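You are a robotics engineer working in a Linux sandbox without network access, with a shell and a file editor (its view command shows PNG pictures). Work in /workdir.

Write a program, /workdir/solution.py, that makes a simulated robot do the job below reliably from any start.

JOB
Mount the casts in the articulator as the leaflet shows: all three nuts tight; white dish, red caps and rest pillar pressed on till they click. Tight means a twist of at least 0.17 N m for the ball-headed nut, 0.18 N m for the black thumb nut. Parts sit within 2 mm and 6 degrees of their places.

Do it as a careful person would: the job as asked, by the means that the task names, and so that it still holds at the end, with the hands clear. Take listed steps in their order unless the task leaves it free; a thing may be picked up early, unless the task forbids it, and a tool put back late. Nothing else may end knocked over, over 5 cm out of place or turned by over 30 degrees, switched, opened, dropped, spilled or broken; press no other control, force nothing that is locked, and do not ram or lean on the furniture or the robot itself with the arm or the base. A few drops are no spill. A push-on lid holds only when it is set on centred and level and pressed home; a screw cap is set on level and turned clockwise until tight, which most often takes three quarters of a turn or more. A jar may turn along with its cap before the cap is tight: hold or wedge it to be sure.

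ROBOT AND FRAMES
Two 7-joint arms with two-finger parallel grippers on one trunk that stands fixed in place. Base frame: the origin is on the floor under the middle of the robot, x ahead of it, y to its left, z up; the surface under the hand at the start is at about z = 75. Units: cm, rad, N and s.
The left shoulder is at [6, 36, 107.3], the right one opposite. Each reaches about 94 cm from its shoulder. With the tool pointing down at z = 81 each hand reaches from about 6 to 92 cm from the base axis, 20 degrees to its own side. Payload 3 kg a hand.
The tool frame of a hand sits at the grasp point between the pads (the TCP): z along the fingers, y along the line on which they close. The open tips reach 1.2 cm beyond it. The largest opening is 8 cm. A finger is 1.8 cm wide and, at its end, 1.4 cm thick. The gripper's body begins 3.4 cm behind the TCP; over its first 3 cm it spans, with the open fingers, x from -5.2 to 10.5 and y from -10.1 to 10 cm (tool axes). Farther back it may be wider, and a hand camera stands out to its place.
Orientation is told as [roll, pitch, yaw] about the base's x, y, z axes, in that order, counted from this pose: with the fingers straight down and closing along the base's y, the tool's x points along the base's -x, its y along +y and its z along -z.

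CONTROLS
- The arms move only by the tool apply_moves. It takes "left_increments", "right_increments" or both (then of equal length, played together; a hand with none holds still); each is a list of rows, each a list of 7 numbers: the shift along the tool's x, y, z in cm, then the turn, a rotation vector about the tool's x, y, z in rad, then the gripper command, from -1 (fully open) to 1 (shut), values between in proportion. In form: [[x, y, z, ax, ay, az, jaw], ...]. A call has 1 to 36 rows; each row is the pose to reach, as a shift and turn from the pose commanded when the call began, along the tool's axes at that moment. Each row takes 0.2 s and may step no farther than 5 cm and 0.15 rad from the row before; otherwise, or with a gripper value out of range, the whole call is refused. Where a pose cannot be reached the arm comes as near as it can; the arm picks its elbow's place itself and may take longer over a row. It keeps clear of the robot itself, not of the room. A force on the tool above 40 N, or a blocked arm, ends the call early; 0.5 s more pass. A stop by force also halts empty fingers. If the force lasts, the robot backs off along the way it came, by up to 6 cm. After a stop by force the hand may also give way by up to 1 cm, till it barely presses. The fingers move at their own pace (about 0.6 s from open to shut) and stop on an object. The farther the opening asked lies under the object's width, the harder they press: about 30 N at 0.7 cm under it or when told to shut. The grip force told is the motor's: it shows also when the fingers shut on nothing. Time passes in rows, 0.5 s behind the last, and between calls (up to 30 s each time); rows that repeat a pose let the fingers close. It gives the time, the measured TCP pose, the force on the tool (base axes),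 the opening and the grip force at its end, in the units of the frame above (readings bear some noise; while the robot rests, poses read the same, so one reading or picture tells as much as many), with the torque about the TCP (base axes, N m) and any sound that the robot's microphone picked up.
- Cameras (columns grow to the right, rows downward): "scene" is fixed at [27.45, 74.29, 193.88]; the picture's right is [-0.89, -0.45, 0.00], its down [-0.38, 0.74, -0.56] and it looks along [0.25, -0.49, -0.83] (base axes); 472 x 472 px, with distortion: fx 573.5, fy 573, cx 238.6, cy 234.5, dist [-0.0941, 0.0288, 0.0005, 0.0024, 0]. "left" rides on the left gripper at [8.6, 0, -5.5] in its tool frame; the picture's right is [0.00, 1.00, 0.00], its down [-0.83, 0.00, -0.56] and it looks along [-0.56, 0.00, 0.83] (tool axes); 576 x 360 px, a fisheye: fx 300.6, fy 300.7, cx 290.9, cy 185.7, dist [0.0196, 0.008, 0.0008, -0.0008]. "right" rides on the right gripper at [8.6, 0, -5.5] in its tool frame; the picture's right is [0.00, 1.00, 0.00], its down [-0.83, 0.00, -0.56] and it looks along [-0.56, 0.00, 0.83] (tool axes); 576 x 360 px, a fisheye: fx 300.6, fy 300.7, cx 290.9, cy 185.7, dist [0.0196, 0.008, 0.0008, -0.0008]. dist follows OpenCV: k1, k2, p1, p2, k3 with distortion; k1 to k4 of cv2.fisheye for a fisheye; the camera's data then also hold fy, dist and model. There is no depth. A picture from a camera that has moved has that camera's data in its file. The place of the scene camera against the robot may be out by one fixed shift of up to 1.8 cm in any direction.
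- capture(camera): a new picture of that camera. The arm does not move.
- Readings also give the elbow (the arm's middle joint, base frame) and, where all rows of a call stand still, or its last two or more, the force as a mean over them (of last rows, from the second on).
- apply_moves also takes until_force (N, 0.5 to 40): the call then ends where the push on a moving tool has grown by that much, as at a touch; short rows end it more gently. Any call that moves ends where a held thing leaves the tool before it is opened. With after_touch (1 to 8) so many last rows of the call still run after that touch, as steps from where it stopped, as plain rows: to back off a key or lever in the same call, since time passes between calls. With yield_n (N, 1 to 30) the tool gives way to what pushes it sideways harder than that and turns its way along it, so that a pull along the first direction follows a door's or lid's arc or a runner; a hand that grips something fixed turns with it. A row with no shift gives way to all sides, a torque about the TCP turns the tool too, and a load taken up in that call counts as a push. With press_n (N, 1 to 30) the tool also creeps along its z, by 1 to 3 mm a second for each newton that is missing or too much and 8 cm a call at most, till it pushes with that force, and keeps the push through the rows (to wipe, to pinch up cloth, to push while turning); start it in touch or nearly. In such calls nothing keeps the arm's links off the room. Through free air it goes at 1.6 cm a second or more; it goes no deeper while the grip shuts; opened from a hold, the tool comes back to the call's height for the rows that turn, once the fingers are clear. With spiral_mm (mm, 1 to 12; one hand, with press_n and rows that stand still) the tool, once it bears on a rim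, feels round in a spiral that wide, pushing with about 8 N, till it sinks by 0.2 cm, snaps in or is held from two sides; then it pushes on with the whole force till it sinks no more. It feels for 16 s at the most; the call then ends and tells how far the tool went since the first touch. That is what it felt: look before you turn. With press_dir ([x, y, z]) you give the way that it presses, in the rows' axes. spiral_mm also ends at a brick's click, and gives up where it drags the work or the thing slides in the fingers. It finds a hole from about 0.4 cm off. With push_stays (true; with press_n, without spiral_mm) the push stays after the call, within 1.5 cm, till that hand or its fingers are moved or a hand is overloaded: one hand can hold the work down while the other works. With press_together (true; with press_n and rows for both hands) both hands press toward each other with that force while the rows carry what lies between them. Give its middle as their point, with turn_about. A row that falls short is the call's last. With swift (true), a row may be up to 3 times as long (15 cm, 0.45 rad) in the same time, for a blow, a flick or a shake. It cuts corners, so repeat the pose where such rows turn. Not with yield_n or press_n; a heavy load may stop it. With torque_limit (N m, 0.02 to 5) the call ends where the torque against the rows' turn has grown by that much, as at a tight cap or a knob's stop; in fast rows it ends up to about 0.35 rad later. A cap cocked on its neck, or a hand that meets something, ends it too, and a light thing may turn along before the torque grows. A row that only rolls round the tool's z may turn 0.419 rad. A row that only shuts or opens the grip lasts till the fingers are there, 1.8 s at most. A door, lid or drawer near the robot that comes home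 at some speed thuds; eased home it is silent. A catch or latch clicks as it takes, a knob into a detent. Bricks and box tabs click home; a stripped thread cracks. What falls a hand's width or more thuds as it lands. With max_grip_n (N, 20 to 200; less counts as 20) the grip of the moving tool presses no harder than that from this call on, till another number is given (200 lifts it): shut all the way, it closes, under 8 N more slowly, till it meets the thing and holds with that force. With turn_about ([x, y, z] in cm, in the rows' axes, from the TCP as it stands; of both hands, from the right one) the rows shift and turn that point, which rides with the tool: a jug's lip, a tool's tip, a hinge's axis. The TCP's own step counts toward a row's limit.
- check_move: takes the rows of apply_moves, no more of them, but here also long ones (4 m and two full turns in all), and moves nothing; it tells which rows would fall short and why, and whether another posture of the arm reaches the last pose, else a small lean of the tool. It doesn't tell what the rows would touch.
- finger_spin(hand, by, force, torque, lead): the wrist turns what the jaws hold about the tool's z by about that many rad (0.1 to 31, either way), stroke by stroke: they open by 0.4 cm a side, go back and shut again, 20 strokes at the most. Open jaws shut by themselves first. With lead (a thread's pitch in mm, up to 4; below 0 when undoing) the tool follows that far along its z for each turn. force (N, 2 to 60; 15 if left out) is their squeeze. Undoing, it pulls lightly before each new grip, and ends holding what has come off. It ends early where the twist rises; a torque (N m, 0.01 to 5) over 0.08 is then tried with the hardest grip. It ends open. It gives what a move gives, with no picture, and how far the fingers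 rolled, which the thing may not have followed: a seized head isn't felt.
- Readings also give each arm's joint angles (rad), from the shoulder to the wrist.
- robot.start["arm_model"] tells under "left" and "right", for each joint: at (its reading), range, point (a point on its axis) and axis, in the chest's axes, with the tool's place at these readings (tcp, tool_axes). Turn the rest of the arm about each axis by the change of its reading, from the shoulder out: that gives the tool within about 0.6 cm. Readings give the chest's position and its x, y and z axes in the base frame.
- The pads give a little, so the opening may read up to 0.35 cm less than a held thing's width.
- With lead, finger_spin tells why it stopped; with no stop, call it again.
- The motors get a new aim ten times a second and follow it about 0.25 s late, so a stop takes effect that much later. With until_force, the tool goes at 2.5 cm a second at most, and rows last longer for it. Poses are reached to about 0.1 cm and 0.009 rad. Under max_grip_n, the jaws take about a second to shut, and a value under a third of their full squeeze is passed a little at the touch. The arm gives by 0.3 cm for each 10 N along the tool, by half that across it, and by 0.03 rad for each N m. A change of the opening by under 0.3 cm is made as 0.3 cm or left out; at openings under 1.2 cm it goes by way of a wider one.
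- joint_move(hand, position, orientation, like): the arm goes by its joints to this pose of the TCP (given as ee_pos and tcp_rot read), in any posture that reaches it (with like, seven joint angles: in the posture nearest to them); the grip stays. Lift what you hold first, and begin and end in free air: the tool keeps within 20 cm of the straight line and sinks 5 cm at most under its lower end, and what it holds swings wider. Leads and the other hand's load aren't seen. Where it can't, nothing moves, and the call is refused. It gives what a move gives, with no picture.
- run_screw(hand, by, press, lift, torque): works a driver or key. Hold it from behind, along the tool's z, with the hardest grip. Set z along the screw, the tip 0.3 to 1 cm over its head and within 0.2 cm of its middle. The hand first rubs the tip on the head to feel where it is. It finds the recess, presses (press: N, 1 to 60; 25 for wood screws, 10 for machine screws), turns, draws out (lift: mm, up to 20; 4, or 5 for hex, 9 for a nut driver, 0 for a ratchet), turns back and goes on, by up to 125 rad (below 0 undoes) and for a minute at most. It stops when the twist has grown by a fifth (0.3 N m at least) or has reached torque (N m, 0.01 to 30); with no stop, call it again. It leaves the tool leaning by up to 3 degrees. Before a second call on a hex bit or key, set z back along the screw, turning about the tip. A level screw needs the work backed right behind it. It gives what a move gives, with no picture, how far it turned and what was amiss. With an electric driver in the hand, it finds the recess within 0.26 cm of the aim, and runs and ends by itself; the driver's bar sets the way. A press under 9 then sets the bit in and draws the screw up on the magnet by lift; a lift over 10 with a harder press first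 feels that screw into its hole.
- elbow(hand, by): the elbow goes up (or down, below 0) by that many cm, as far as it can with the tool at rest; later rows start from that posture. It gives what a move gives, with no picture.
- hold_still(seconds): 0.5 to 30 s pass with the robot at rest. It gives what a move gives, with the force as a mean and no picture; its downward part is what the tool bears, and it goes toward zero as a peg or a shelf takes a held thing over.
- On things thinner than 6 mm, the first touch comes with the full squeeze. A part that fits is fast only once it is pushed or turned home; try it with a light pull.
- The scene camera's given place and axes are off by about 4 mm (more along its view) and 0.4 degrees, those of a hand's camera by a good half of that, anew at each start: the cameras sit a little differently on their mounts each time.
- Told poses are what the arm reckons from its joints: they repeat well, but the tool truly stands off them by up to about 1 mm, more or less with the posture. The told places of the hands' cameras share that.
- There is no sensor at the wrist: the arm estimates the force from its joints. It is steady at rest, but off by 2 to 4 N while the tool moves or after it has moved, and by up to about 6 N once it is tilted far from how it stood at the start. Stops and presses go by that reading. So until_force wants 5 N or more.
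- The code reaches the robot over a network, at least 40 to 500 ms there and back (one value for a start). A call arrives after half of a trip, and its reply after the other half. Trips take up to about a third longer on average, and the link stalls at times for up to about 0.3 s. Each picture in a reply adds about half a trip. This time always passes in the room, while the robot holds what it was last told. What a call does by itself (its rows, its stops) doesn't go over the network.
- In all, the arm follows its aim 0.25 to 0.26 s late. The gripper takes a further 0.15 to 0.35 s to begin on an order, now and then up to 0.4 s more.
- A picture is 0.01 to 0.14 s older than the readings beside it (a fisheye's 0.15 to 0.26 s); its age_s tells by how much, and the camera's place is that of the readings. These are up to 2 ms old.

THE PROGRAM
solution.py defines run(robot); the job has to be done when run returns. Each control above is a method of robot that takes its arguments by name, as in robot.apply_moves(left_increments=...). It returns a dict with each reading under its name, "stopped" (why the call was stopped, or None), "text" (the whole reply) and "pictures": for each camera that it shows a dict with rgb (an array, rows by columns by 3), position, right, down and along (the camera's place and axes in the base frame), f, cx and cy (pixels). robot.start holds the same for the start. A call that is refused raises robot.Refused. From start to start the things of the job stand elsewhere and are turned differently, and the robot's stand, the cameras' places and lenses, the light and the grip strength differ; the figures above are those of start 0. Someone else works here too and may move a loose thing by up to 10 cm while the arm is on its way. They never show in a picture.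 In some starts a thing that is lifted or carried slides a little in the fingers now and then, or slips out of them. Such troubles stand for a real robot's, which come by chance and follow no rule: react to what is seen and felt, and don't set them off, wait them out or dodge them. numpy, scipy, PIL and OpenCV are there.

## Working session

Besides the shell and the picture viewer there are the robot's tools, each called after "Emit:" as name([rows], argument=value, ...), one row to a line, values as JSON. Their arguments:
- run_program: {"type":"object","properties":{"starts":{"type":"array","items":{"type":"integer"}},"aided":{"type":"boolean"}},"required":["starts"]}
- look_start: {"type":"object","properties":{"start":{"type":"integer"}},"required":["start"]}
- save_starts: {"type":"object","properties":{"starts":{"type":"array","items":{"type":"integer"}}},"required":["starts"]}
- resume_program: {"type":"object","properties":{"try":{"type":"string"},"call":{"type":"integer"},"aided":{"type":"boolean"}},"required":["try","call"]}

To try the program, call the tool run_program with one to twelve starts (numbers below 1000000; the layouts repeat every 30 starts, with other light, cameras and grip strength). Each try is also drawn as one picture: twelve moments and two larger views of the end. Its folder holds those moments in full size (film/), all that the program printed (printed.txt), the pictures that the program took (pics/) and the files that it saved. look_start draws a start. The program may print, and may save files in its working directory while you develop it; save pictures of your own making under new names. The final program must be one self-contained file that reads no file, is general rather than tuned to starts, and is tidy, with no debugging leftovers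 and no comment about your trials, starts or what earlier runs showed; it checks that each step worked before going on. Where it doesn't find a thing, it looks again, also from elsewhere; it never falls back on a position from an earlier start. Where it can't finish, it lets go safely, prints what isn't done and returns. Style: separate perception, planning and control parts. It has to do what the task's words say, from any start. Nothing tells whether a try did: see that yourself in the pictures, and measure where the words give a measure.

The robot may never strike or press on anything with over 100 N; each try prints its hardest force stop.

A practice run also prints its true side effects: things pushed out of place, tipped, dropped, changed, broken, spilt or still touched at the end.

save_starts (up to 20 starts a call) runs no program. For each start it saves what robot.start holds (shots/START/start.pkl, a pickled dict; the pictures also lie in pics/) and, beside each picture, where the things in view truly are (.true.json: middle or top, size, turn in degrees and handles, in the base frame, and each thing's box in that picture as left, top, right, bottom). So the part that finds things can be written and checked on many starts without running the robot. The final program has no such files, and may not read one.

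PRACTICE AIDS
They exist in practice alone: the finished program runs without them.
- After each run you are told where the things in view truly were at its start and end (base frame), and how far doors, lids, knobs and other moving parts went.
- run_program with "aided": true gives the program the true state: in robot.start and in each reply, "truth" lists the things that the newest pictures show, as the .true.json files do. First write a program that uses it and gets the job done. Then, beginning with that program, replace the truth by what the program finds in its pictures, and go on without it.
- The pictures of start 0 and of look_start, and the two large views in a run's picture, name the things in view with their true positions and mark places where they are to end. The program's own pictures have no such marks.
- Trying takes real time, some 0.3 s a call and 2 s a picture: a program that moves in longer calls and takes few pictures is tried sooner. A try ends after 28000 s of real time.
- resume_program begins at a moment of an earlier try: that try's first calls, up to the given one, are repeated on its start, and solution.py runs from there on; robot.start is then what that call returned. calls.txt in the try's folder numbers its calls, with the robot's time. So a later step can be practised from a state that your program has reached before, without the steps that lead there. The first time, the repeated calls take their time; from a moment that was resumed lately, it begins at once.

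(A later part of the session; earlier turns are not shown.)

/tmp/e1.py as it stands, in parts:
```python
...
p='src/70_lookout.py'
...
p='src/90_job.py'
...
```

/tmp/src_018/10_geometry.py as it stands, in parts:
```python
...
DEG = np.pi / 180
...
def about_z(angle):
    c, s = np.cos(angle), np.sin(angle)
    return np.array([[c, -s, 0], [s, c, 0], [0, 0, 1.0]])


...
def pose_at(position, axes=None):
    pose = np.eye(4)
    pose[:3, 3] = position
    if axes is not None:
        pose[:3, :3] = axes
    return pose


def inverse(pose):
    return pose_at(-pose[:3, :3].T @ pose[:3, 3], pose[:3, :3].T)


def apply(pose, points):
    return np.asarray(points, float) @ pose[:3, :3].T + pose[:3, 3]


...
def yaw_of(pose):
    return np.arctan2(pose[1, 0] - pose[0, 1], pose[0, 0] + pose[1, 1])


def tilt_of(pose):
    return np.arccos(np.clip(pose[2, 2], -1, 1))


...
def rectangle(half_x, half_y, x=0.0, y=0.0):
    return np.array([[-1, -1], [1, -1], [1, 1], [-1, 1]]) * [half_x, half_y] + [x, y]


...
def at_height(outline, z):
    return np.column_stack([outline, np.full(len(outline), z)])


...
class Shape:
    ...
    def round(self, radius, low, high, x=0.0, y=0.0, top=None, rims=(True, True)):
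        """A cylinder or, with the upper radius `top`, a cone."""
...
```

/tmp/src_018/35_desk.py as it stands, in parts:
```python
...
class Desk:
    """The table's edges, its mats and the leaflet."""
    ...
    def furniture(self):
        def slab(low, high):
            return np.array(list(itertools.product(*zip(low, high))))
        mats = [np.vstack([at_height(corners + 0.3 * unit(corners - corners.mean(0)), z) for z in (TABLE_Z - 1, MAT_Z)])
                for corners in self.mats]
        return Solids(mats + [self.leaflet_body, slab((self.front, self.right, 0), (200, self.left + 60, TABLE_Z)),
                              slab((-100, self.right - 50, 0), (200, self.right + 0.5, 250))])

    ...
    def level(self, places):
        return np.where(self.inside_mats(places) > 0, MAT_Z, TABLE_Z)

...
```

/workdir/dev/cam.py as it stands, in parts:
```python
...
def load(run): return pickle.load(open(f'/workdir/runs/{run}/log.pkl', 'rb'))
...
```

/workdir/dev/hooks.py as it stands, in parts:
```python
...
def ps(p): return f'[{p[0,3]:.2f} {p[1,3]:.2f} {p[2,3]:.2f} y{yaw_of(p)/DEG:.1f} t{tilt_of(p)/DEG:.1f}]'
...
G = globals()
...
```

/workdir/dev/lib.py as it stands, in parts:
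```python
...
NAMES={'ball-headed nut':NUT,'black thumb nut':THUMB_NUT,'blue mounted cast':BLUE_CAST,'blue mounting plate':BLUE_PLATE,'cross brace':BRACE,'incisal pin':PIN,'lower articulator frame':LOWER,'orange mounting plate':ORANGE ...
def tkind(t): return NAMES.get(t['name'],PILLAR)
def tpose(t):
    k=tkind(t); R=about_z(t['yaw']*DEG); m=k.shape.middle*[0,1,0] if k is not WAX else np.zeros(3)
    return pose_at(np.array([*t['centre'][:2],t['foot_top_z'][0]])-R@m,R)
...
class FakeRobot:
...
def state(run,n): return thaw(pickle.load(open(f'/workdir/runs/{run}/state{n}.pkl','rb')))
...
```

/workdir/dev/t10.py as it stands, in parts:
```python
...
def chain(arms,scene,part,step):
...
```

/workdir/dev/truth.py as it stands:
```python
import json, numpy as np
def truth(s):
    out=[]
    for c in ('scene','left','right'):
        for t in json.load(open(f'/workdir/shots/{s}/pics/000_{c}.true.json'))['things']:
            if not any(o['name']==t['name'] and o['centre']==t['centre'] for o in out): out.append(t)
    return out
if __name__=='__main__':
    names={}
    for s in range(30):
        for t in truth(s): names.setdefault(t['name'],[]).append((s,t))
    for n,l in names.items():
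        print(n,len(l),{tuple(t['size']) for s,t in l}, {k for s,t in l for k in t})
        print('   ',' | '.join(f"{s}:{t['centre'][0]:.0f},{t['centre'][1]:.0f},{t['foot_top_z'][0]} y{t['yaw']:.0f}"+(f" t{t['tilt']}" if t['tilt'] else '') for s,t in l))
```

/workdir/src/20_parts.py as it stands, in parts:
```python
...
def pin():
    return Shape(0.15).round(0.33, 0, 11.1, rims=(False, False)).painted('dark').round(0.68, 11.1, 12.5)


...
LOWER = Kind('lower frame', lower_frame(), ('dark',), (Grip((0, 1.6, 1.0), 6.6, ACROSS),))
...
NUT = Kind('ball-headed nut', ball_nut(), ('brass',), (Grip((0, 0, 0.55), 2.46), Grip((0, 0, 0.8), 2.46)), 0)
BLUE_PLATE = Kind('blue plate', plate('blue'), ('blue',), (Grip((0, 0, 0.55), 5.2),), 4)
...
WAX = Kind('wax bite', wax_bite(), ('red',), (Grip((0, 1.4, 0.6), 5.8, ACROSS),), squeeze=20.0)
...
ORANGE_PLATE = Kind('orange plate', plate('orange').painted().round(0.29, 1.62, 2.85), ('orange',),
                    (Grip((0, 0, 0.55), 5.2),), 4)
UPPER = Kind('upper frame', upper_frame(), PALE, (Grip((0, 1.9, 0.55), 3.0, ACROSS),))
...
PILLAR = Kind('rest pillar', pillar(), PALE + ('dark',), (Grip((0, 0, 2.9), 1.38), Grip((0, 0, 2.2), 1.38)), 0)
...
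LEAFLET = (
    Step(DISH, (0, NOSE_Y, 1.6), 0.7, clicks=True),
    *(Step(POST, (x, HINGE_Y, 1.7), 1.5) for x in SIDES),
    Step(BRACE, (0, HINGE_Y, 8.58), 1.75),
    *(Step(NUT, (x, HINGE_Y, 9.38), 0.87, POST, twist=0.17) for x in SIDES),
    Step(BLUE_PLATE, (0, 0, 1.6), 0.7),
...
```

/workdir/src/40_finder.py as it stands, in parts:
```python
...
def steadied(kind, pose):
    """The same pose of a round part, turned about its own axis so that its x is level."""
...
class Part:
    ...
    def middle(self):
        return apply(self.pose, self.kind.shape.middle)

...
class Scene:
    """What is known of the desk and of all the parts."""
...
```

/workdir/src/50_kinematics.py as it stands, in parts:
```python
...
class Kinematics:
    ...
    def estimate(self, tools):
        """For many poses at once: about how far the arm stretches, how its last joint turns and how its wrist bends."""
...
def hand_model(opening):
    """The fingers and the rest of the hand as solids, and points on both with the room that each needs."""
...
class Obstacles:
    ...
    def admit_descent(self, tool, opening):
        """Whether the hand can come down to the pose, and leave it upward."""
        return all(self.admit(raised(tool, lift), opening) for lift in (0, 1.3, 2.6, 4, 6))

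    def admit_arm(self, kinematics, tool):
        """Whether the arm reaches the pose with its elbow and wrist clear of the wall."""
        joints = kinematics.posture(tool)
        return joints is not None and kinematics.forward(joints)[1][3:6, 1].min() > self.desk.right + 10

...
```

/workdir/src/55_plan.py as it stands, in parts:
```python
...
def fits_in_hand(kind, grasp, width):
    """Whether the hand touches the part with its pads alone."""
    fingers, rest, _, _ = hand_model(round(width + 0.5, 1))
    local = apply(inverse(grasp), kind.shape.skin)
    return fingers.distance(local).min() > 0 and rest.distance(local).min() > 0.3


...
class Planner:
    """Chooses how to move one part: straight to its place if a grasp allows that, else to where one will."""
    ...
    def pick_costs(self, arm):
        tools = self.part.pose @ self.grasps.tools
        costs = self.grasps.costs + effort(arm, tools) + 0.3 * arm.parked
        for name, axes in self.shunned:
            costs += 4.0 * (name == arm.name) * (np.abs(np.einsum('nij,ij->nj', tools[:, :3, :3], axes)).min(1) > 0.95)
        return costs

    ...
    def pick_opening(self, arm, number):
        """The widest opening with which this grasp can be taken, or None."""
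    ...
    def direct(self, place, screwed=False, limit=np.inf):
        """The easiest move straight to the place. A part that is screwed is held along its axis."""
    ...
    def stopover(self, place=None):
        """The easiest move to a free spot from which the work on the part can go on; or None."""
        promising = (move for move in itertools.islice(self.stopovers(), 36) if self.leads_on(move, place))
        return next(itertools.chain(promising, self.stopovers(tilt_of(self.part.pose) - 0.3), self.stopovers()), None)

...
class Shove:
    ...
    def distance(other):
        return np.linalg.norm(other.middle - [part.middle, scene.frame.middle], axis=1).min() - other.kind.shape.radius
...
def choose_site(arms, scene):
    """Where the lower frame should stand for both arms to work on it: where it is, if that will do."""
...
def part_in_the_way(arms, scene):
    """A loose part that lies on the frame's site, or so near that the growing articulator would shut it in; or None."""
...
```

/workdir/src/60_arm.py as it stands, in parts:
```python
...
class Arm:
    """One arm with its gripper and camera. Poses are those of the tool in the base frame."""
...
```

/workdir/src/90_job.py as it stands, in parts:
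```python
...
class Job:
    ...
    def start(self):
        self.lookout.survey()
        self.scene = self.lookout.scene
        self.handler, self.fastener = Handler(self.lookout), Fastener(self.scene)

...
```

```bash
cd /workdir/dev; python3 sm.py 019 | grep -v '^ *$' | cut -c1-220 | head -70; python3 truth.py | cut -c1-1100 | grep -A1 'wax\|mounted cast\|upper\|brace'
```

```text
019_start2 [614 5914s scene['rest pil 0.20 57,-4 t81'] way:rest pillar stop |0@71 snap |1@94 J lowfind101:0.28 
  !!111 'post has slipped out of fingers')
 stop lowfind118:0.10 stop lowfind137:0.18 lowfind137:0.18 lowfind141:0.24 lowfind145:0.18 lowfind145:0.18 lowfind149:0.25 
  !!149 'post is not where it was')
 |2@170 lowfind200:0.17 lowfind200:0.17 lowfind208:0.17 lowfind208:0.17 lowfind212:0.28 
  !!212 'post is not where it was')
 lowfind242:0.25 |3@260 JJJ spiral spiral spiral spiral 
  !!313 'brace did not go into its place')
 spiral spiral spiral spiral spiral spiral spiral 
  !!370 'brace did not go into its place')
 spiral spiral spiral spiral spiral spiral |4@426 s12.5 s12.5 T11.8 |5@460 s12.5 s12.5 s12.5 s12.5 s12.5 
  !!499 'ball-headed nut is not home')
 s12.5 s12.5 s12.5 s12.5 s12.5 
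  !!514 'ball-headed nut is not home')
 s12.5 s12.5 s12.5 s12.5 s12.5 
  !!529 'ball-headed nut is not home')
 s12.5 s12.5 s12.5 s12.5 s12.5 
  !!546 'ball-headed nut is not home')
 s12.5 s12.5 s12.5 s12.5 s12.5 
  !!562 'ball-headed nut is not home')
 s12.5 s12.5 s12.5 s12.5 s12.5 
  !!579 'ball-headed nut is not home')
 s12.5 s12.5 s12.5 s12.5 s12.5 
  !!595 'ball-headed nut is not home')
 s12.5 s12.5 s12.5 s12.5 s12.5 
  !!614 'ball-headed nut is not home')
019_start4 [763 3399s scene[] way:orange plate stop way:rest pillar stop |0@86 snap |1@109 
  !!124 'post has slipped out of fingers')
 stop lowfind131:0.08 lowfind131:0.08 lowfind139:0.25 |2@156 |3@177 |4@198 s12.5 s12.5 T10.8 |5@232 J s12.5 s12.5 T9.46 |6@267 |7@289 spiral |8@311 |9@332 stop 
  !!338 'blue cast has moved')
 stop spiral |10@375 |11@396 |12@418 
  !!432 'pin has slipped out of fingers')
 stop lowfind439:0.10 stop |13@475 stop STOP500(stopped in row 1 (right hand): the force on the tool pa) s12.5 s12.5 T9.27 T0.84 |14@543 
  !!557 'red cap has turned in fingers')
  !!579 'red cap has turned in fingers')
 snap p27 |15@612 JJ 
  !!630 'red cap has turned in fingers')
  !!649 'red cap has turned in fingers')
  !!666 'red cap has turned in fingers')
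  !!685 'red cap has turned in fingers')
  !!704 'red cap has turned in fingers')
  !!721 'red cap has turned in fingers')
  !!740 'red cap has turned in fingers')
  !!757 'red cap has turned in fingers')
 J
019_start6 [587 1919s scene[] way:blue cast stop |0@75 J snap |1@101 lowfind105:0.24 
  !!115 'post has slipped out of fingers')
 stop lowfind122:0.07 lowfind122:0.07 lowfind126:0.17 lowfind126:0.17 
  !!126 'post is not where it was')
 |2@147 stop JJ stop J lowfind197:0.27 |3@214 spiral spiral spiral spiral 
  !!262 'brace did not go into its place')
 spiral spiral |4@297 s12.5 s12.5 s12.5 s12.5 T0.7 |5@339 <the jaws are shut, and hold no>0.0 
  !!374 'ball-headed nut is not home')
  !!386 'hands had no room to move ball-headed nut')
 stop 
  !!409 'hands had no room to move ball-headed nut')
 stop lowfind417:0.28 
  !!417 'hands had no room to move ball-headed nut')
  !!425 'hands had no room to move ball-headed nut')
 stop JJ stop <the jaws are shut, and hold no>0.0 
  !!491 'ball-headed nut is not home')
 lowfind495:0.28 lowfind499:0.20 lowfind503:0.00 lowfind503:0.00 lowfind507:0.00 lowfind507:0.00 
  !!507 'ball-headed nut is not where it was')
 lowfind533:None lowfind559:None J lowfind587:0.00
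019_start7 [592 1301s scene[] way:orange plate stop |0@71 J 
  !!79 'white dish has moved')
 snap |1@106 J 
  !!123 'post has slipped out of fingers')
 stop lowfind130:0.13 stop 
  !!136 'post has moved')
cross brace 30 {(11.6, 2.0, 0.8)} {'centre', 'box', 'size', 'yaw', 'foot_top_z', 'name', 'tilt'}
    0:83,27,76.6 y-83 | 1:55,7,76.6 y-89 | 2:70,27,76.6 y-90 | 3:72,28,76.6 y-90 | 4:82,28,76.6 y-90 | 5:62,24,76.6 y-90 | 6:80,33,76.6 y-88 | 7:82,30,76.6 y-89 | 8:78,18,76.6 y-90 | 9:71,18,76.6 y-90 | 10:72,32,76.6 y-89 | 11:66,18,76.6 y-88 | 12:66,30,76.6 y-95 | 13:76,28,76.6 y-92 | 14:77,21,76.6 y-93 | 15:77,19,76.6 y-95 | 16:55,22,76.6 y-91 | 17:77,17,76.6 y-89 | 18:78,28,76.6 y-93 | 19:78,18,76.6 y-94 | 20:78,18,76.6 y-90 | 21:76,13,76.6 y-85 | 22:61,22,76.6 y-89 | 23:57,18,76.6 y-88 | 24:56,20,76.6 y-86 | 25:76,30,76.6 y-87 | 26:66,32,76.6 y-83 | 27:78,24,76.6 y-90 | 28:76,21,76.6 y-93 | 29:83,18,76.6 y-89
--
yellow mounted cast 30 {(5.8, 5.7, 3.7)} {'centre', 'box', 'size', 'yaw', 'foot_top_z', 'name', 'tilt'}
    0:73,32,75.8 y-83 | 1:46,12,75.8 y-89 | 2:60,33,75.8 y-90 | 3:63,34,75.8 y-90 | 4:73,34,75.8 y-90 | 5:53,29,75.8 y-90 | 6:71,38,75.8 y-88 | 7:72,35,75.8 y-89 | 8:68,24,75.8 y-90 | 9:61,24,75.8 y-90 | 10:63,38,75.8 y-89 | 11:56,23,75.8 y-88 | 12:57,36,75.8 y-95 | 13:67,33,75.8 y-92 | 14:68,27,75.8 y-93 | 15:67,26,75.8 y-95 | 16:46,28,75.8 y-91 | 17:67,22,75.8 y-89 | 18:68,34,75.8 y-93 | 19:68,24,75.8 y-94 | 20:68,24,75.8 y-90 | 21:66,18,75.8 y-85 | 22:51,27,75.8 y-89 | 23:47,23,75.8 y-88 | 24:46,25,75.8 y-86 | 25:66,35,75.8 y-87 | 26:56,37,75.8 y-83 | 27:68,29,75.8 y-90 | 28:66,27,75.8 y-93 | 29:73,23,75.8 y-89
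red wax bite 30 {(5.9, 5.0, 1.1)} {'centre', 'box', 'size', 'yaw', 'foot_top_z', 'name', 'tilt'}
    0:59,6,75.0 y-149 | 1:33,16,75.8 y-106 | 2:57,24,75.8 y17 | 3:50,21,75.8 y79 | 4:56,26,75.8 y-21 | 5:40,21,75.8 y126 | 6:91,39,75.0 y-173 | 7:92,42,75.0 y-51 | 8:66,45,75.0 y-56 | 9:46,-9,75.0 y127 | 10:65,49,75.8 y-39 | 11:48,12,75.8 y-145 | 12:40,6,75.0 y-54 | 13:66,50,74.8 y107 t8 | 14:49,17,75.0 y57 t12 | 15:53,-3,75.0 y-128 | 16:34,39,75.8 y82 | 17:51,31,75.8 y-44 | 18:49,32,75.0 y41 t9 | 19:68,43,75.0 y-67 | 20:49,34,75.0 y167 t11 | 21:52,2,75.0 y83 t11 | 22:36,33,75.8 y171 | 23:38,11,75.8 y13 | 24:38,12,75.8 y85 | 25:56,9,75.0 y-81 | 26:46,29,75.8 y168 | 27:53,4,75.0 y-177 | 28:57,6,75.0 y178 | 29:57,-9,75.0 y136
blue mounted cast 30 {(5.8, 5.7, 4.3)} {'centre', 'box', 'size', 'yaw', 'foot_top_z', 'name', 'tilt'}
    0:55,18,74.9 y-80 t14 | 1:29,-8,75.0 y29 | 2:90,39,75.0 y-2 | 3:58,55,75.0 y-88 | 4:93,47,75.0 y77 | 5:36,10,75.0 y60 | 6:58,11,75.0 y-2 | 7:57,48,75.8 y143 | 8:56,37,75.8 y-38 | 9:49,0,75.0 y36 | 10:43,44,74.9 y-149 t13 | 11:55,32,75.8 y30 | 12:37,42,74.7 y-118 t11 | 13:50,44,75.8 y99 | 14:77,52,75.0 y168 | 15:50,20,75.8 y79 | 16:48,43,74.9 y49 t10 | 17:55,17,75.8 y106 | 18:51,22,75.8 y-72 | 19:70,9,74.9 y120 t13 | 20:51,-5,75.0 y-50 | 21:63,4,75.8 y174 | 22:36,11,74.7 y-31 t11 | 23:31,18,75.8 y114 | 24:28,11,74.8 y-90 t11 | 25:68,50,74.8 y-28 t14 | 26:62,53,74.7 y-152 t11 | 27:54,39,75.8 y-170 | 28:54,24,75.8 y158 | 29:63,44,75.0 y152
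--
upper articulator frame 30 {(11.8, 14.3, 2.0)} {'centre', 'box', 'size', 'yaw', 'foot_top_z', 'name', 'tilt'}
    0:72,-16,75.8 y91 t6 | 1:53,-32,75.7 y-105 t5 | 2:62,-13,75.8 y-100 t6 | 3:69,-15,76.6 y-111 | 4:78,-18,75.8 y90 t7 | 5:69,-27,74.7 y89 t6 | 6:76,-11,75.8 y176 | 7:72,-14,75.8 y7 t8 | 8:68,-20,74.7 y154 t11 | 9:84,-39,74.6 y113 t5 | 10:67,-11,75.1 y-46 t8 | 11:63,-20,75.4 y179 t6 | 12:65,-16,76.6 y-84 | 13:73,-11,75.2 y69 t8 | 14:54,3,75.0 y-3 | 15:66,-22,75.5 y-169 t9 | 16:51,-30,75.8 y-102 t5 | 17:67,-22,75.8 y95 t7 | 18:88,-26,75.0 y85 | 19:70,-23,76.6 y-90 | 20:71,-21,76.6 y-103 | 21:51,-14,75.0 y-5 | 22:45,-16,75.8 y113 | 23:68,-41,74.7 y161 t5 | 24:51,-20,75.0 y112 t8 | 25:71,-15,76.6 y-90 | 26:66,-16,76.6 y8 | 27:68,-18,75.4 y-3 t8 | 28:73,-15,75.7 y-117 t4 | 29:74,-28,76.6 y-44
```

```bash
cd /workdir/dev; sed -n 75,155p ../src/35_desk.py | head -62; python3 truth.py | grep '^[a-z]' | cut -c1-120; grep -n 'class Part' -A42 ../src/40_finder.py; grep -n 'class Scene' -A45 ../src/40_finder.py
```

```text
    """The table's edges, its mats and the leaflet."""
    front: float
    right: float
    left: float
    mats: list              # the corners of each
    leaflet: np.ndarray     # pose of the middle of its lower edge; x points behind it
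    rough: np.ndarray       # places where the top is not plain

    @cached_property
    def leaflet_body(self):
        half = LEAFLET_WIDTH / 2 + 1.5
        return apply(self.leaflet, [[x, y, z] for x, z in ((-0.7, 0), (14.5, 27), (21, 27), (21, 0)) for y in (-half, half)])

    @cached_property
    def furniture(self):
        def slab(low, high):
            return np.array(list(itertools.product(*zip(low, high))))
        mats = [np.vstack([at_height(corners + 0.3 * unit(corners - corners.mean(0)), z) for z in (TABLE_Z - 1, MAT_Z)])
                for corners in self.mats]
        return Solids(mats + [self.leaflet_body, slab((self.front, self.right, 0), (200, self.left + 60, TABLE_Z)),
                              slab((-100, self.right - 50, 0), (200, self.right + 0.5, 250))])

    def inside_mats(self, places):
        """How far each place lies inside a mat; below 0 on the bare table."""
        depth = np.full(np.shape(places)[:-1], -np.inf)
        for corners in self.mats:
            planes = ConvexHull(corners).equations
            depth = np.maximum(depth, -(np.asarray(places)[..., :2] @ planes[:, :2].T + planes[:, 2]).max(-1))
        return depth

    def level(self, places):
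        return np.where(self.inside_mats(places) > 0, MAT_Z, TABLE_Z)

    def room(self, places):
        """How far each place lies from the table's edges and from the leaflet."""
        x, y = np.moveaxis(np.asarray(places)[..., :2], -1, 0)
        back, across, _ = np.moveaxis(apply(inverse(self.leaflet), np.stack([x, y, 0 * x], -1)), -1, 0)
        leaflet = np.maximum(-back, np.abs(across) - LEAFLET_WIDTH / 2 - 0.5 * np.maximum(back, 0))
        return np.minimum.reduce([x - self.front, y - self.right, self.left - y, leaflet])


def find_mats(view):
    green = view.share(('mat',))[0] > 0.5
    green = ndimage.binary_opening(ndimage.binary_fill_holes(ndimage.binary_closing(green, iterations=2)), np.ones((9, 9)))
    labels, count = ndimage.label(green)
    cells = [np.argwhere(labels == k + 1) for k in range(count)]
    boxes = [cv2.boxPoints(cv2.minAreaRect(np.float32(c))) for c in cells if len(c) * view.CELL ** 2 > 80]
    return [view.place(*box.T) + 0.2 * unit(box - box.mean(0)) for box in boxes]


def find_front_edge(view, mats):
    top = view.share(('table', 'mat', 'yellow'))[0]
    corners = np.vstack(mats)
    first = np.searchsorted(view.x, corners[:, 0].min() + 4)
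    profile = top[first::-1, (view.y > corners[:, 1].min()) & (view.y < corners[:, 1].max())].mean(1)
    return view.x[first - last_step_down(profile)] + view.CELL / 2


def find_desk(pictures):
    """The desk as the pictures show it, or None."""
    view, mats = PlanView(pictures, TABLE_Z), find_mats(PlanView(pictures, MAT_Z))
    if not mats:
lower articulator frame 30 {(12.8, 15.1, 3.1)} {'foot_top_z', 'centre', 'name', 'box', 'yaw', 'size', 'tilt'}
square post 60 {(1.6, 1.6, 8.6)} {'foot_top_z', 'centre', 'name', 'box', 'yaw', 'size', 'tilt'}
cross brace 30 {(11.6, 2.0, 0.8)} {'foot_top_z', 'centre', 'name', 'box', 'yaw', 'size', 'tilt'}
blue mounting plate 30 {(5.2, 5.2, 1.6)} {'foot_top_z', 'centre', 'name', 'box', 'yaw', 'size', 'tilt'}
yellow mounted cast 30 {(5.8, 5.7, 3.7)} {'foot_top_z', 'centre', 'name', 'box', 'yaw', 'size', 'tilt'}
red wax bite 30 {(5.9, 5.0, 1.1)} {'foot_top_z', 'centre', 'name', 'box', 'yaw', 'size', 'tilt'}
blue mounted cast 30 {(5.8, 5.7, 4.3)} {'foot_top_z', 'centre', 'name', 'box', 'yaw', 'size', 'tilt'}
orange mounting plate 30 {(5.2, 5.2, 2.9)} {'foot_top_z', 'centre', 'name', 'box', 'yaw', 'size', 'tilt'}
upper articulator frame 30 {(11.8, 14.3, 2.0)} {'foot_top_z', 'centre', 'name', 'box', 'yaw', 'size', 'tilt'}
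incisal pin 30 {(1.4, 1.4, 12.6)} {'foot_top_z', 'centre', 'name', 'box', 'yaw', 'size', 'tilt'}
ball-headed nut 60 {(2.5, 2.5, 2.9)} {'foot_top_z', 'centre', 'name', 'box', 'yaw', 'size', 'tilt'}
black thumb nut 30 {(3.0, 3.0, 1.3)} {'foot_top_z', 'centre', 'name', 'box', 'yaw', 'size', 'tilt'}
white incisal dish 30 {(2.8, 2.8, 1.4)} {'foot_top_z', 'centre', 'name', 'box', 'yaw', 'size', 'tilt'}
red joint cap 30 {(2.3, 2.3, 1.4)} {'foot_top_z', 'centre', 'name', 'box', 'yaw', 'size', 'tilt'}
31:class Part:
32-    kind: Kind
33-    pose: np.ndarray
34-    rating: float = 0.0     # how well the pictures bear it out, from 0 to 1
35-
36-    @property
37-    def middle(self):
38-        return apply(self.pose, self.kind.shape.middle)
39-
40-    @property
41-    def blocker(self):
42-        return self.kind.shape, self.pose
43-
44-    @property
45-    def in_holder(self):
46-        return self.kind.slender and tilt_of(self.pose) < 0.5
47-
48-    def update(self, found):
49-        """Takes over a new finding if that can be trusted, and tells whether it did."""
50-        if found is None or found.rating < TRUSTED:
51-            return False
52-        self.pose, self.rating = steadied(self.kind, found.pose), found.rating
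53-        return True
54-
55-
56-def colour_agreement(kind, pose, pictures, masks):
57-    """How well the part's colours fill its outline in the pictures, and end with it."""
58-    shape = kind.shape
59-    coats = [kind.colours] * len(shape.paints) if kind.polished and abs(pose[2, 2]) < 0.7 else shape.paints
60-    paints = sorted(set(coats))
61-    colours = {name for paint in paints for name in paint} - {'mirror'}
62-    filled, areas, spill = np.zeros(len(paints)), np.zeros(len(paints)), np.zeros(2)
63-    for picture, mask in zip(pictures, masks):
64-        eye = apply(inverse(pose), picture.eye)
65-        order = np.argsort([-abs(body[:, 2].mean() - eye[2]) for body in shape.bodies])
66-        polygons = [picture.outline(apply(pose, shape.bodies[k])) for k in order]
67-        if any(polygon is None for polygon in polygons):
68-            continue
69-        scale = picture.focal[0] / np.linalg.norm(eye - shape.middle)
70-        corners = np.vstack(polygons)[:, 0]
71-        low = np.maximum(corners.min(0) - int(scale), 0)
72-        window = np.s_[low[1]:max(0, corners[:, 1].max() + int(scale)), low[0]:max(0, corners[:, 0].max() + int(scale))]
73-        seen = mask[window]
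247:class Scene:
248-    """What is known of the desk and of all the parts."""
249-    desk: Desk
250-    frame: Part
251-    loose: list = field(default_factory=list)
252-    mounted: list = field(default_factory=list)     # parts, with their poses in the lower frame's axes
253-    holders: list = field(default_factory=list)     # poses of the holders of slender parts
254-    site: np.ndarray = None                         # where the lower frame is to stand
255-
256-    def articulator(self):
257-        return [self.frame] + [Part(part.kind, self.frame.pose @ part.pose, 1.0) for part in self.mounted]
258-
259-    def others(self, part=None):
260-        return [other for other in self.articulator() + self.loose if other is not part]
261-
262-    def assembly(self):
263-        """The lower frame with all that is mounted on it, as one shape."""
264-        shape = Shape().add(LOWER.shape, np.eye(4))
265-        for part in self.mounted:
266-            shape.add(part.kind.shape, part.pose)
267-        return shape
268-
269-    def mount(self, part, place):
270-        self.loose.remove(part)
271-        self.mounted.append(Part(part.kind, place))
272-
273-    def mounted_part(self, kind):
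274-        return next(part for part in self.mounted if part.kind is kind)
275-
276-    def seat_of(self, step):
277-        """The mounted part that guides this step's part; None for the lower frame."""
278-        seats = [part for part in self.mounted if part.kind is step.seat]
279-        return min(seats, key=lambda part: abs(part.pose[0, 3] - step.place[0]), default=None)
280-
281-    def place_of(self, step):
282-        """Where this step's part belongs, in the lower frame's axes, as its seat truly stands."""
283-        seat = self.seat_of(step)
284-        if seat is None:
285-            return pose_at(step.place)
286-        meant = min((other.place for other in LEAFLET if other.kind is seat.kind), key=lambda p: abs(p[0] - step.place[0]))
287-        return pose_at([*apply(seat.pose, np.subtract(step.place, meant))[:2], step.place[2]])
288-
289-
290-def find_scene(pictures):
291-    """The desk and all the parts as the pictures show them, or None. A part that doesn't show has the rating 0."""
292-    desk = find_desk(pictures)
```

```bash
cd /workdir; ls runs | tr '\n' ' '; cat dev/t8.py; ls runs/008_start6; cat dev/x_survey.py; df -h /workdir | tail -1
```

```text
002_start1 004_start1 005_start1 006_start12 006_start3 007_start1 008_start30 008_start31 008_start32 008_start33 008_start34 008_start35 009_start22 010_start22 011_start22 012_start1 012_start22 012_start24 012_start26 013_start24 014_start22 015_start22 016_start22 017_start1 017_start22 017_start24 017_start35 018_start42 018_start45 018_start60 018_start65 019_start2 019_start4 019_start6 019_start7 020_start10 020_start11 020_start13 020_start14 020_start16 020_start17 020_start8 020_start9 from lib import *
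import time,os
for run in sys.argv[1:]:
    st,P=runpics(run); P=P[:8]; f=f'/tmp/scene_{run}.pkl'
    if not os.path.exists(f):
        for n in('left','right'):
            Q=[p for p in P if p.hand==n]; learn_table_tone(Q); calibrate_on_fingers(Q[0])
        pickle.dump(freeze_scene(find_scene(P)),open(f,'wb'))
    scene=thaw(pickle.load(open(f,'rb'))); arms=[Arm(FakeRobot(st),n) for n in('left','right')]
    for p in scene.loose:
        if p.kind is DISH and tilt_of(p.pose)>3: p.pose=pose_at(p.middle-[0,0,.7])
    t0=time.time(); scene.site=choose_site(arms,scene); print(run,'site',ps(scene.frame.pose),ps(scene.site),'%.1f'%(time.time()-t0)); out=[]
    def show(part,m):
        global t0
        if not m: out.append(part.kind.name+' NONE')
        else:
            a,b=part.pose@m.grasp,m.target@m.grasp
            out.append(f"{part.kind.name[:6]} {m.arm.name[0]} {np.arccos(-a[2,2])/DEG:.0f}/{np.arccos(-b[2,2])/DEG:.0f}"+('' if m.settled is None else f' STOP t{tilt_of(part.pose)/DEG:.0f}>{tilt_of(m.target)/DEG:.0f}>{tilt_of(m.settled)/DEG:.0f}@{m.target[0,3]:.0f},{m.target[1,3]:.0f}')+(f' {time.time()-t0:.0f}s' if time.time()-t0>2 else ''))
        t0=time.time()
    while (part:=part_in_the_way(arms,scene)):
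        m=Planner(arms,scene,part).stopover(); show(part,m)
        if not m: break
        part.pose=steadied(part.kind,m.settled)
    if scene.site is not scene.frame.pose: show(scene.frame,Planner(arms,scene,scene.frame).direct(scene.site)); scene.frame.pose=scene.site
    for step in LEAFLET:
        part=[p for p in scene.loose if p.kind is step.kind][0]
        for stops in range(6):
            m=Planner(arms,scene,part).toward(scene.frame.pose@scene.place_of(step),step.twist>0,stops); show(part,m)
            if m and len(viewpoints(m.arm,scene,part,part.pose@m.grasp))<2: out.append('NOVIEW')
            if not m or m.settled is None: break
            part.pose=steadied(part.kind,m.settled)
        scene.loose.remove(part); scene.mounted.append(Part(step.kind,pose_at(step.place)))
    print('   ',' | '.join(out))

def run(robot):
    robot = Recorder(robot)
    try:
        arms = [Arm(robot, 'left'), Arm(robot, 'right')]
        for arm in arms:
            arm.follow([tool_pose([39, 34 * arm.side, 106], 0, 0.25)], rest=1)
        for arm in arms:
            for x, y in ((39, 34), (65, 34), (65, 11), (39, 11)):
                s = arm.follow([tool_pose([x, y * arm.side, 106], 0, 0.25)], rest=2)
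                if s: print(arm.name, x, y, s)
                arm.picture()
            arm.follow([tool_pose([39, 34 * arm.side, 106], 0, 0.25)])
    finally:
        robot.save()
/dev/vda        252G  6.0G   76G   8% /ls: cannot access 'runs/008_start6': No such file or directory
```

```bash
cd /workdir/dev; cat > t18.py <<'E'
from lib import *
import truth,os
for run in sorted(os.listdir('../runs')):
    if run[:3] not in('018','019','020'): continue
    s=int(run.split('start')[1])%30; sc=state(run,0); d=sc.desk; T=truth.truth(s)
    yc=tpose([t for t in T if t['name'].startswith('yellow')][0]); pin=np.array([t for t in T if t['name']=='incisal pin'][0]['centre'])
    L,R=sorted(d.mats,key=lambda m:-m[:,1].mean())[:2]
    loc=apply(inverse(yc),at_height(L,0))[:,:2]
    print(s,len(d.mats),'front',round(d.front-yc[0,3],1),'right',round(d.right,1),round(d.right-pin[1],1),'left',round(d.left),'L',loc.min(0).round(1),loc.max(0).round(1),'R',(R.mean(0)-pin[:2]).round(1),np.ptp(R,axis=0).round(1),'leaf',(d.leaflet[:2,3]-[d.front,0]).round(),round(yaw_of(d.leaflet)/DEG))
E
python3 t18.py; sed -n 290,330p ../src/40_finder.py; sed -n 1,30p ../src/40_finder.py
```

```text
12 2 front -22.7 right -54.7 -24.2 left 68 L [-14.  -18.8] [14.4 13.5] R [-12.1   9.4] [31.8 27.9] leaf [43.  6.] 2
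15 2 front -23.7 right -64.9 -24.4 left 58 L [-14.  -18.9] [14.5 13.5] R [-12.2   9.5] [31.8 27.9] leaf [45. -2.] 1
0 2 front -23.9 right -54.7 -24.2 left 65 L [-13.9 -18.8] [14.2 13.4] R [-12.3   9.4] [32.1 27.9] leaf [46.  4.] -5
5 2 front -24.1 right -59.8 -24.3 left 63 L [-13.6 -18.8] [13.9 13.1] R [-12.2   9.6] [31.8 27.9] leaf [44.  5.] 3
2 2 front -21.9 right -54.7 -24.2 left 68 L [-13.7 -18.7] [14.1 13.2] R [-12.3   9.4] [31.8 27.9] leaf [44.  5.] -7
4 2 front -24.0 right -54.7 -24.5 left 68 L [-13.7 -18.6] [14.1 12.8] R [-12.2   9.4] [31.8 27.9] leaf [45.  6.] -11
6 2 front -21.5 right -54.7 -26.7 left 68 L [-14. -19.] [14.5 13.4] R [-11.4  10.1] [34.1 30.5] leaf [44.  5.] -2
7 2 front -23.4 right -54.7 -24.2 left 68 L [-14.2 -19.2] [14.3 13.4] R [-12.3   9.4] [31.5 27.9] leaf [45.  4.] -1
10 2 front -23.8 right -54.7 -24.2 left 68 L [-13.9 -18.9] [14.2 13.3] R [-12.    9.4] [31.8 27.9] leaf [41.  6.] 3
11 2 front -22.5 right -64.9 -24.5 left 58 L [-14.1 -19. ] [14.2 13.4] R [-11.5  10. ] [33.9 30.2] leaf [43. -2.] -7
13 2 front -22.8 right -54.7 -24.2 left 68 L [-14.  -18.8] [14.2 13.5] R [-12.1   9.7] [32.1 27.9] leaf [45.  5.] -5
14 2 front -24.0 right -59.8 -24.3 left 63 L [-14.1 -18.9] [14.3 13.5] R [-12.2   9.6] [31.8 27.9] leaf [46. -2.] 4
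16 2 front -21.6 right -64.6 -24.1 left 58 L [-13.9 -18.9] [14.2 13.3] R [-12.2   9.5] [32.1 27.9] leaf [44. -2.] 0
17 2 front -23.3 right -64.6 -24.3 left 57 L [-13.7 -18.9] [14.4 13.3] R [-12.3   9.3] [31.5 27.9] leaf [44. -3.] 2
8 2 front -23.7 right -64.6 -24.1 left 58 L [-13.8 -18.7] [14.  13.2] R [-12.2   9.5] [31.8 27.9] leaf [45. -1.] 6
9 2 front -22.0 right -64.6 -24.1 left 58 L [-13.7 -18.8] [14.1 13.4] R [-12.2   9.5] [32.1 27.9] leaf [42. -7.] 6
def find_scene(pictures):
    """The desk and all the parts as the pictures show them, or None. A part that doesn't show has the rating 0."""
    desk = find_desk(pictures)
    if desk is None:
        return None
    finder, parts = Finder(pictures, desk), []
    for kind in sorted([LOWER] + [step.kind for step in LEAFLET], key=lambda kind: -ConvexHull(kind.shape.corners).volume):
        parts.append(Part(kind, np.eye(4)))
        if parts[-1].update(finder.find(kind)):
            finder.take(parts[-1])
    return Scene(desk, parts[0], parts[1:], holders=[part.pose for part in parts if part.in_holder])


def fit_articulator(scene, pictures, guess):
    """The pose of the lower frame with all that is on it."""
    return fit_shape(scene.assembly(), guess, pictures, belief([0.5, 0.5, 0.08], [0.002, 0.002, 0.05]),
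                     schedule=COARSE + FINE[1:], anchor=squared(guess, TABLE_Z), limit=800)


def find_articulator(scene, pictures):
    """The same, when it may stand anywhere near."""
    guesses = Finder(pictures, scene.desk, around=scene.frame.middle).guesses(LOWER, LOWER.rests[0], 3)
    guesses += [pose_at(guess[:3, 3], scene.frame.pose[:3, :3]) for guess in guesses] + [scene.frame.pose]
    poses = [squared(shifted(guess, [x, y, 0]), TABLE_Z) for guess in guesses for x, y in [(0, 0), *circle(0.9, sides=4)]]
    return max((fit_articulator(scene, pictures, pose) for pose in poses), key=lambda fit: fit.score * min(1.0, 3 * fit.seen))


def fit_seat(scene, seat, pictures):
    """Where a mounted part stands within its play."""
    others = [(part.kind.shape, scene.frame.pose @ part.pose) for part in scene.mounted if part is not seat]
    return fit_shape(seat.kind.shape, scene.frame.pose @ seat.pose, pictures, belief([0.06, 0.06, 0.01], [0.002, 0.002, 0.02]),
                     [scene.frame.blocker, *others])


def fit_mounted(scene, step, place, pictures):
    """The fit of a part that has been put at this place, or has stuck over it; both are in the lower frame's axes."""
    blockers, prior = [part.blocker for part in scene.articulator()], belief([0.3, 0.3, 0.2], [0.05, 0.05, 0.1])
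    home, *stuck = (fit_shape(step.kind.shape, scene.frame.pose @ shifted(place, lift * UP), pictures, prior, blockers,
                              COARSE + FINE[1:]) for lift in min(step.entry, 1.5) * np.array([0, 0.5, 1]))
    best = max(stuck, key=lambda fit: fit.score)
    fit = best if best.score > home.score + 0.04 else home


# =============================================================================
# Perception: the parts
# =============================================================================

TRUSTED = 0.2       # the rating from which a part counts as seen
FITTING = 0.3       # the score from which a fit counts as right


def flipped(kind, pose):
    """The part upside down in the same place."""
    return turned_about(pose, turn(np.pi * pose[:3, 0]), apply(pose, kind.shape.middle))


def steadied(kind, pose):
    """The same pose of a round part, turned about its own axis so that its x is level."""
    if kind.reversible and pose[2, 2] < -0.1:
        pose = flipped(kind, pose)
    if kind.symmetry or np.hypot(pose[2, 0], pose[2, 1]) < 0.02:
        return pose
    return pose @ pose_at([0, 0, 0], about_z(np.arctan2(-pose[2, 0], pose[2, 1])))


def squared(pose, z):
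    """The pose made upright, at this height."""
    return pose_at([*pose[:2, 3], z], about_z(yaw_of(pose)))


@dataclass(eq=False)
```

```bash
cd /workdir/dev; cat > synth.py <<'E'
from lib import *
import truth,time
def synth(s):
    T=truth.truth(s); st=pickle.load(open(f'/workdir/shots/{s}/start.pkl','rb')); arms=[Arm(FakeRobot(st),h) for h in('left','right')]
    yc=tpose([t for t in T if t['name'].startswith('yellow')][0]); pin=np.array([t for t in T if t['name']=='incisal pin'][0]['centre'])
    L=apply(yc,at_height(rectangle(14.1,16.1,.1,-2.75),0))[:,:2]; R=rectangle(15.9,13.95,pin[0]-12.2,pin[1]+9.5); front=yc[0,3]-23.3; right=pin[1]-24.2
    desk=Desk(front,right,right+122.7,[L,R],pose_at([front+44.5,right+60,75]),np.array([[500.,500.]]))
    parts=[]
    for t in T:
        if t['name'] not in NAMES and 'pillar' not in t['name']: continue
        k=tkind(t); c=np.array(t['centre'])
        if t['tilt']>45:
            rest=min(k.rests,key=lambda r:abs(tilt_of(r)-t['tilt']*DEG)); pose=pose_at([*c[:2],desk.level(c)],about_z(t['yaw']*DEG))@rest
        else:
            pose=tpose(t); pose[2,3]=max(pose[2,3],desk.level(apply(pose,k.shape.corners)).max())
        parts.append(Part(k,pose,.6))
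    frame=[p for p in parts if p.kind is LOWER][0]; parts.remove(frame)
    if not any(p.kind is PILLAR for p in parts): print('no pillar')
    return arms,Scene(desk,frame,parts,[],[p.pose for p in parts if p.in_holder],frame.pose)
def whole(arms,scene):
    from t10 import chain
    out=[]; scene.site=choose_site(arms,scene)
    for _ in range(6):
        part=part_in_the_way(arms,scene)
        if not part: break
        m=Planner(arms,scene,part).stopover(); out.append('aside '+part.kind.name+('' if m else ' NONE'))
        if not m: break
        part.pose=steadied(part.kind,m.settled)
    if scene.site is not scene.frame.pose:
        m=Planner(arms,scene,scene.frame).direct(scene.site); out.append('frame'+('' if m else ' NONE')); scene.frame.pose=scene.site
    for step in LEAFLET:
        cand=[p for p in scene.loose if p.kind is step.kind]
        if not cand: continue
        part=min(cand,key=lambda p:np.linalg.norm(p.middle-scene.frame.middle)); at=part.middle[:2].round().astype(int).tolist(); c=chain(arms,scene,part,step)
        if '|' in c or 'NO' in c: out.append(f'{step.kind.name[:9]} {at}: {c}')
        scene.loose.remove(part); scene.mounted.append(Part(step.kind,pose_at(step.place)))
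    return out
E
sed -i 's/^from lib import \*/from lib import */' t10.py
cat > t19.py <<'E'
from synth import *
import t10
for s in map(int,sys.argv[1:]):
    arms,scene=synth(s); print(s,'\n    '.join(whole(arms,scene)),flush=True)
E
export OMP_NUM_THREADS=1 OPENBLAS_NUM_THREADS=1; (python3 t19.py $(seq 0 14) > /tmp/a.txt 2>&1 &  python3 t19.py $(seq 15 29) > /tmp/b.txt 2>&1; wait); grep -h '^[0-9]\|NO\|shove\|clear\|Err' /tmp/a.txt /tmp/b.txt | cut -c1-200
```

```text
0 aside wax bite
1 
2 frame
3 frame
    blue plat [90, 39]: NONE 1s
4 aside red cap
5 red cap [70, -16]: r 0/0 z0.1 t180@58,-19 | l -30/52 z-0.3 t90@38,-16 | l 45/-45 z1.2 10s
6 aside blue cast
    wax bite [91, 39]: NONE 0s
7 aside orange plate
    wax bite [92, 42]: NONE 1s
8 frame
    ball-head [94, -37]: NONE 1s
9 frame
    upper fra [84, -39]: shove r [ 1. -4.] lean 0 | r -8/-8 z1.3 2s
10 frame
11 aside red cap
12 frame
13 frame
    blue plat [94, 39]: NONE 1s
14 aside upper frame
15 aside wax bite
16 aside thumb nut
17 aside thumb nut
18 frame
19 aside thumb nut
20 frame
    ball-head [93, -37]: NONE 1s
21 aside upper frame
    blue plat [89, 29]: shove l [-1. -4.] lean 20 | l 15/15 z1.6 t0@76,11 | l -15/-15 z1.6 3s
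22 ball-head [82, -27]: r -15/-15 z1.6 t0@72,-28 | r 0/0 z1.4 0s
23 ball-head [30, -36]: r 23/23 z1.6 t0@48,-21 | l 0/0 z1.4 0s
    upper fra [68, -41]: shove r [3. 3.] lean 0 | r 0/0 z1.4 1s
24 ball-head [32, -33]: r 15/15 z1.6 t0@57,-28 | r 0/0 z1.4 0s
25 aside wax bite
26 aside ball-headed nut
    orange pl [82, 34]: shove l [-4. -1.] lean 20 | l -8/-8 z1.5 1s
27 aside wax bite
28 aside red cap
29 aside white dish
```

```bash
cd /workdir/dev; cat > t20.py <<'E'
from synth import *
for s,kind in((3,BLUE_PLATE),(21,BLUE_PLATE),(26,ORANGE_PLATE),(9,UPPER),(8,NUT),(20,NUT),(6,WAX),(7,WAX)):
    arms,scene=synth(s); part=max([p for p in scene.loose if p.kind is kind],key=lambda p:p.middle[0])
    order=[st.kind for st in LEAFLET]; scene.loose=[p for p in scene.loose if order.index(p.kind)>=order.index(kind)]
    pl=Planner(arms,scene,part); G=pl.grasps; arm=arms[int(part.middle[1]<0)]
    tools=part.pose@G.tools; stretch=arm.kinematics.estimate(tools)[0]; c=pl.pick_costs(arm)
    print(s,kind.name,ps(part.pose),arm.kinematics.shoulder.round(1),'leaflet',scene.desk.leaflet[:2,3].round(),np.isfinite(c).sum())
    for k in np.argsort(c)[:4]:
        t=tools[k]; w=G.widths[k]; fing,rest,pts,room=hand_model(round(w+.7,1)); d=scene.desk.furniture.distance(apply(t,pts))-room
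        print('   ',round(c[k],1), round(G.pitches[k]/DEG), round(G.bearings[k]/DEG), t[:3,3].round(2), round(stretch[k],1), pl.obstacles.admit_descent(t,w+.7), pl.obstacles.admit_arm(arm.kinematics,t), fits_in_hand(part.kind,G.tools[k],w), pl.pick_opening(arm,k),round(d.min(),2),pts[d.argmin()])
E
python3 t20.py
```

```text
no pillar
3 blue plate [89.90 38.70 75.00 y-175.0 t0.0] [  6.   36.  107.3] leaflet [84.  5.] 26
    5.3 -30 90 [89.87 38.7  76.6 ] 67.9 False True True None -0.14 [  2.3 -10.1  -3.5]
    5.4 -30 75 [89.87 38.7  76.6 ] 68.1 False True True None -0.03 [ 0.9  -4.45  1.22]
    5.5 30 270 [89.87 38.7  76.6 ] 67.9 False True True None -0.14 [-2.3 10.1 -3.5]
    5.6 30 285 [89.87 38.69 76.6 ] 68.3 False True True None -1.09 [-2.3  10.1  -6.75]
no pillar
21 blue plate [88.60 28.60 75.00 y73.0 t0.0] [  6.   36.  107.3] leaflet [ 88. -11.] 39
    4.0 -15 195 [88.36 28.61 76.44] 70.0 False True True None -0.1 [ 0.9  -4.45  1.22]
    4.1 -15 180 [88.37 28.67 76.44] 70.1 False True True None -0.1 [ 0.9  -4.45  1.22]
    4.2 15 15 [88.36 28.61 76.44] 70.0 False True True None -0.1 [-0.9  -4.45  1.22]
    4.3 15 30 [88.37 28.55 76.44] 70.2 False True True None -0.1 [-0.9  -4.45  1.22]
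no pillar
26 orange plate [81.60 34.40 75.00 y63.0 t0.0] [  6.   36.  107.3] leaflet [77.  7.] 404
    0.9 -7 210 [81.5  34.39 76.34] 65.0 False True True None -4.08 [ -2.3 -10.1  -3.5]
    0.9 -7 195 [81.5  34.42 76.34] 65.1 False True True None -1.88 [-1.1  -6.15 -2.3 ]
    0.9 -7 225 [81.5  34.37 76.34] 65.2 False True True None -5.12 [ -2.3 -10.1  -3.5]
    0.9 7 45 [81.5  34.37 76.34] 65.2 False True True None -5.12 [ 2.3 10.1 -3.5]
no pillar
9 upper frame [83.87 -38.80 75.80 y113.0 t0.0] [  6.  -36.  107.3] leaflet [82. -5.] 50
    0.5 -7 180 [ 82.08 -39.56  76.65] 65.9 False True True None 0.2 [ 0.9  -3.35  1.22]
    0.7 -15 180 [ 82.05 -39.57  76.64] 63.9 False True True None 0.1 [ 0.9  -3.35  1.22]
    0.8 -7 180 [ 82.05 -39.57  76.94] 65.8 False True True None 0.49 [ 0.9  -3.35  1.22]
    0.9 -7 180 [ 82.02 -39.58  77.14] 65.7 False True True None 0.69 [ 0.9  -3.35  1.22]
no pillar
8 ball-headed nut [93.90 -37.10 75.00 y100.0 t0.0] [  6.  -36.  107.3] leaflet [89. -5.] 5
    9.9 45 345 [ 93.62 -37.08  76.51] 70.2 False True True None -0.96 [ -2.3 -10.1  -3.5]
    10.4 45 345 [ 93.6  -37.07  76.55] 70.1 False True True None -0.93 [ -2.3 -10.1  -3.5]
    10.8 45 345 [ 93.6  -37.07  76.8 ] 70.0 False True True None -0.91 [  2.3 -10.1  -3.5]
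    13.1 52 330 [ 93.5  -36.95  76.76] 70.0 False True True None -1.82 [ -2.3 -10.1  -3.5]
no pillar
20 ball-headed nut [92.60 -36.80 75.00 y92.0 t0.0] [  6.  -36.  107.3] leaflet [89. -2.] 31
    5.7 -30 180 [ 92.2  -36.81  76.49] 70.2 False True True None -0.81 [10.6 -2.  -4.9]
    5.7 -30 180 [ 92.14 -36.82  76.6 ] 70.1 False True True None -0.71 [10.6 -2.  -4.9]
    5.8 38 345 [ 92.05 -36.67  76.53] 69.2 False True True None -0.11 [-0.9  -3.1   1.22]
    5.9 30 345 [ 92.15 -36.7   76.6 ] 70.3 False True True None -0.03 [-0.9  -3.1   1.22]
no pillar
6 wax bite [90.60 38.80 75.00 y-173.0 t0.0] [  6.   36.  107.3] leaflet [92.  8.] 0
    inf -180 0 [90.77 37.41 75.3 ] 92.7 False False True None -28.15 [  7.   0. -28.]
    inf -180 180 [90.77 37.41 75.3 ] 92.7 False False True None -28.15 [  7.   0. -28.]
    inf -180 0 [90.77 37.41 75.  ] 92.8 False False True None -28.45 [  7.   0. -28.]
    inf -180 180 [90.77 37.41 75.  ] 92.8 False False True None -28.45 [  7.   0. -28.]
no pillar
7 wax bite [92.00 42.00 75.00 y-51.0 t0.0] [  6.   36.  107.3] leaflet [94.  5.] 0
    inf -180 0 [93.09 42.88 75.3 ] 94.8 False False True None -28.15 [  7.   0. -28.]
    inf -180 180 [93.09 42.88 75.3 ] 94.8 False False True None -28.15 [  7.   0. -28.]
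    inf -180 0 [93.09 42.88 75.  ] 94.9 False False True None -28.45 [  7.   0. -28.]
    inf -180 180 [93.09 42.88 75.  ] 94.9 False False True None -28.45 [  7.   0. -28.]
```

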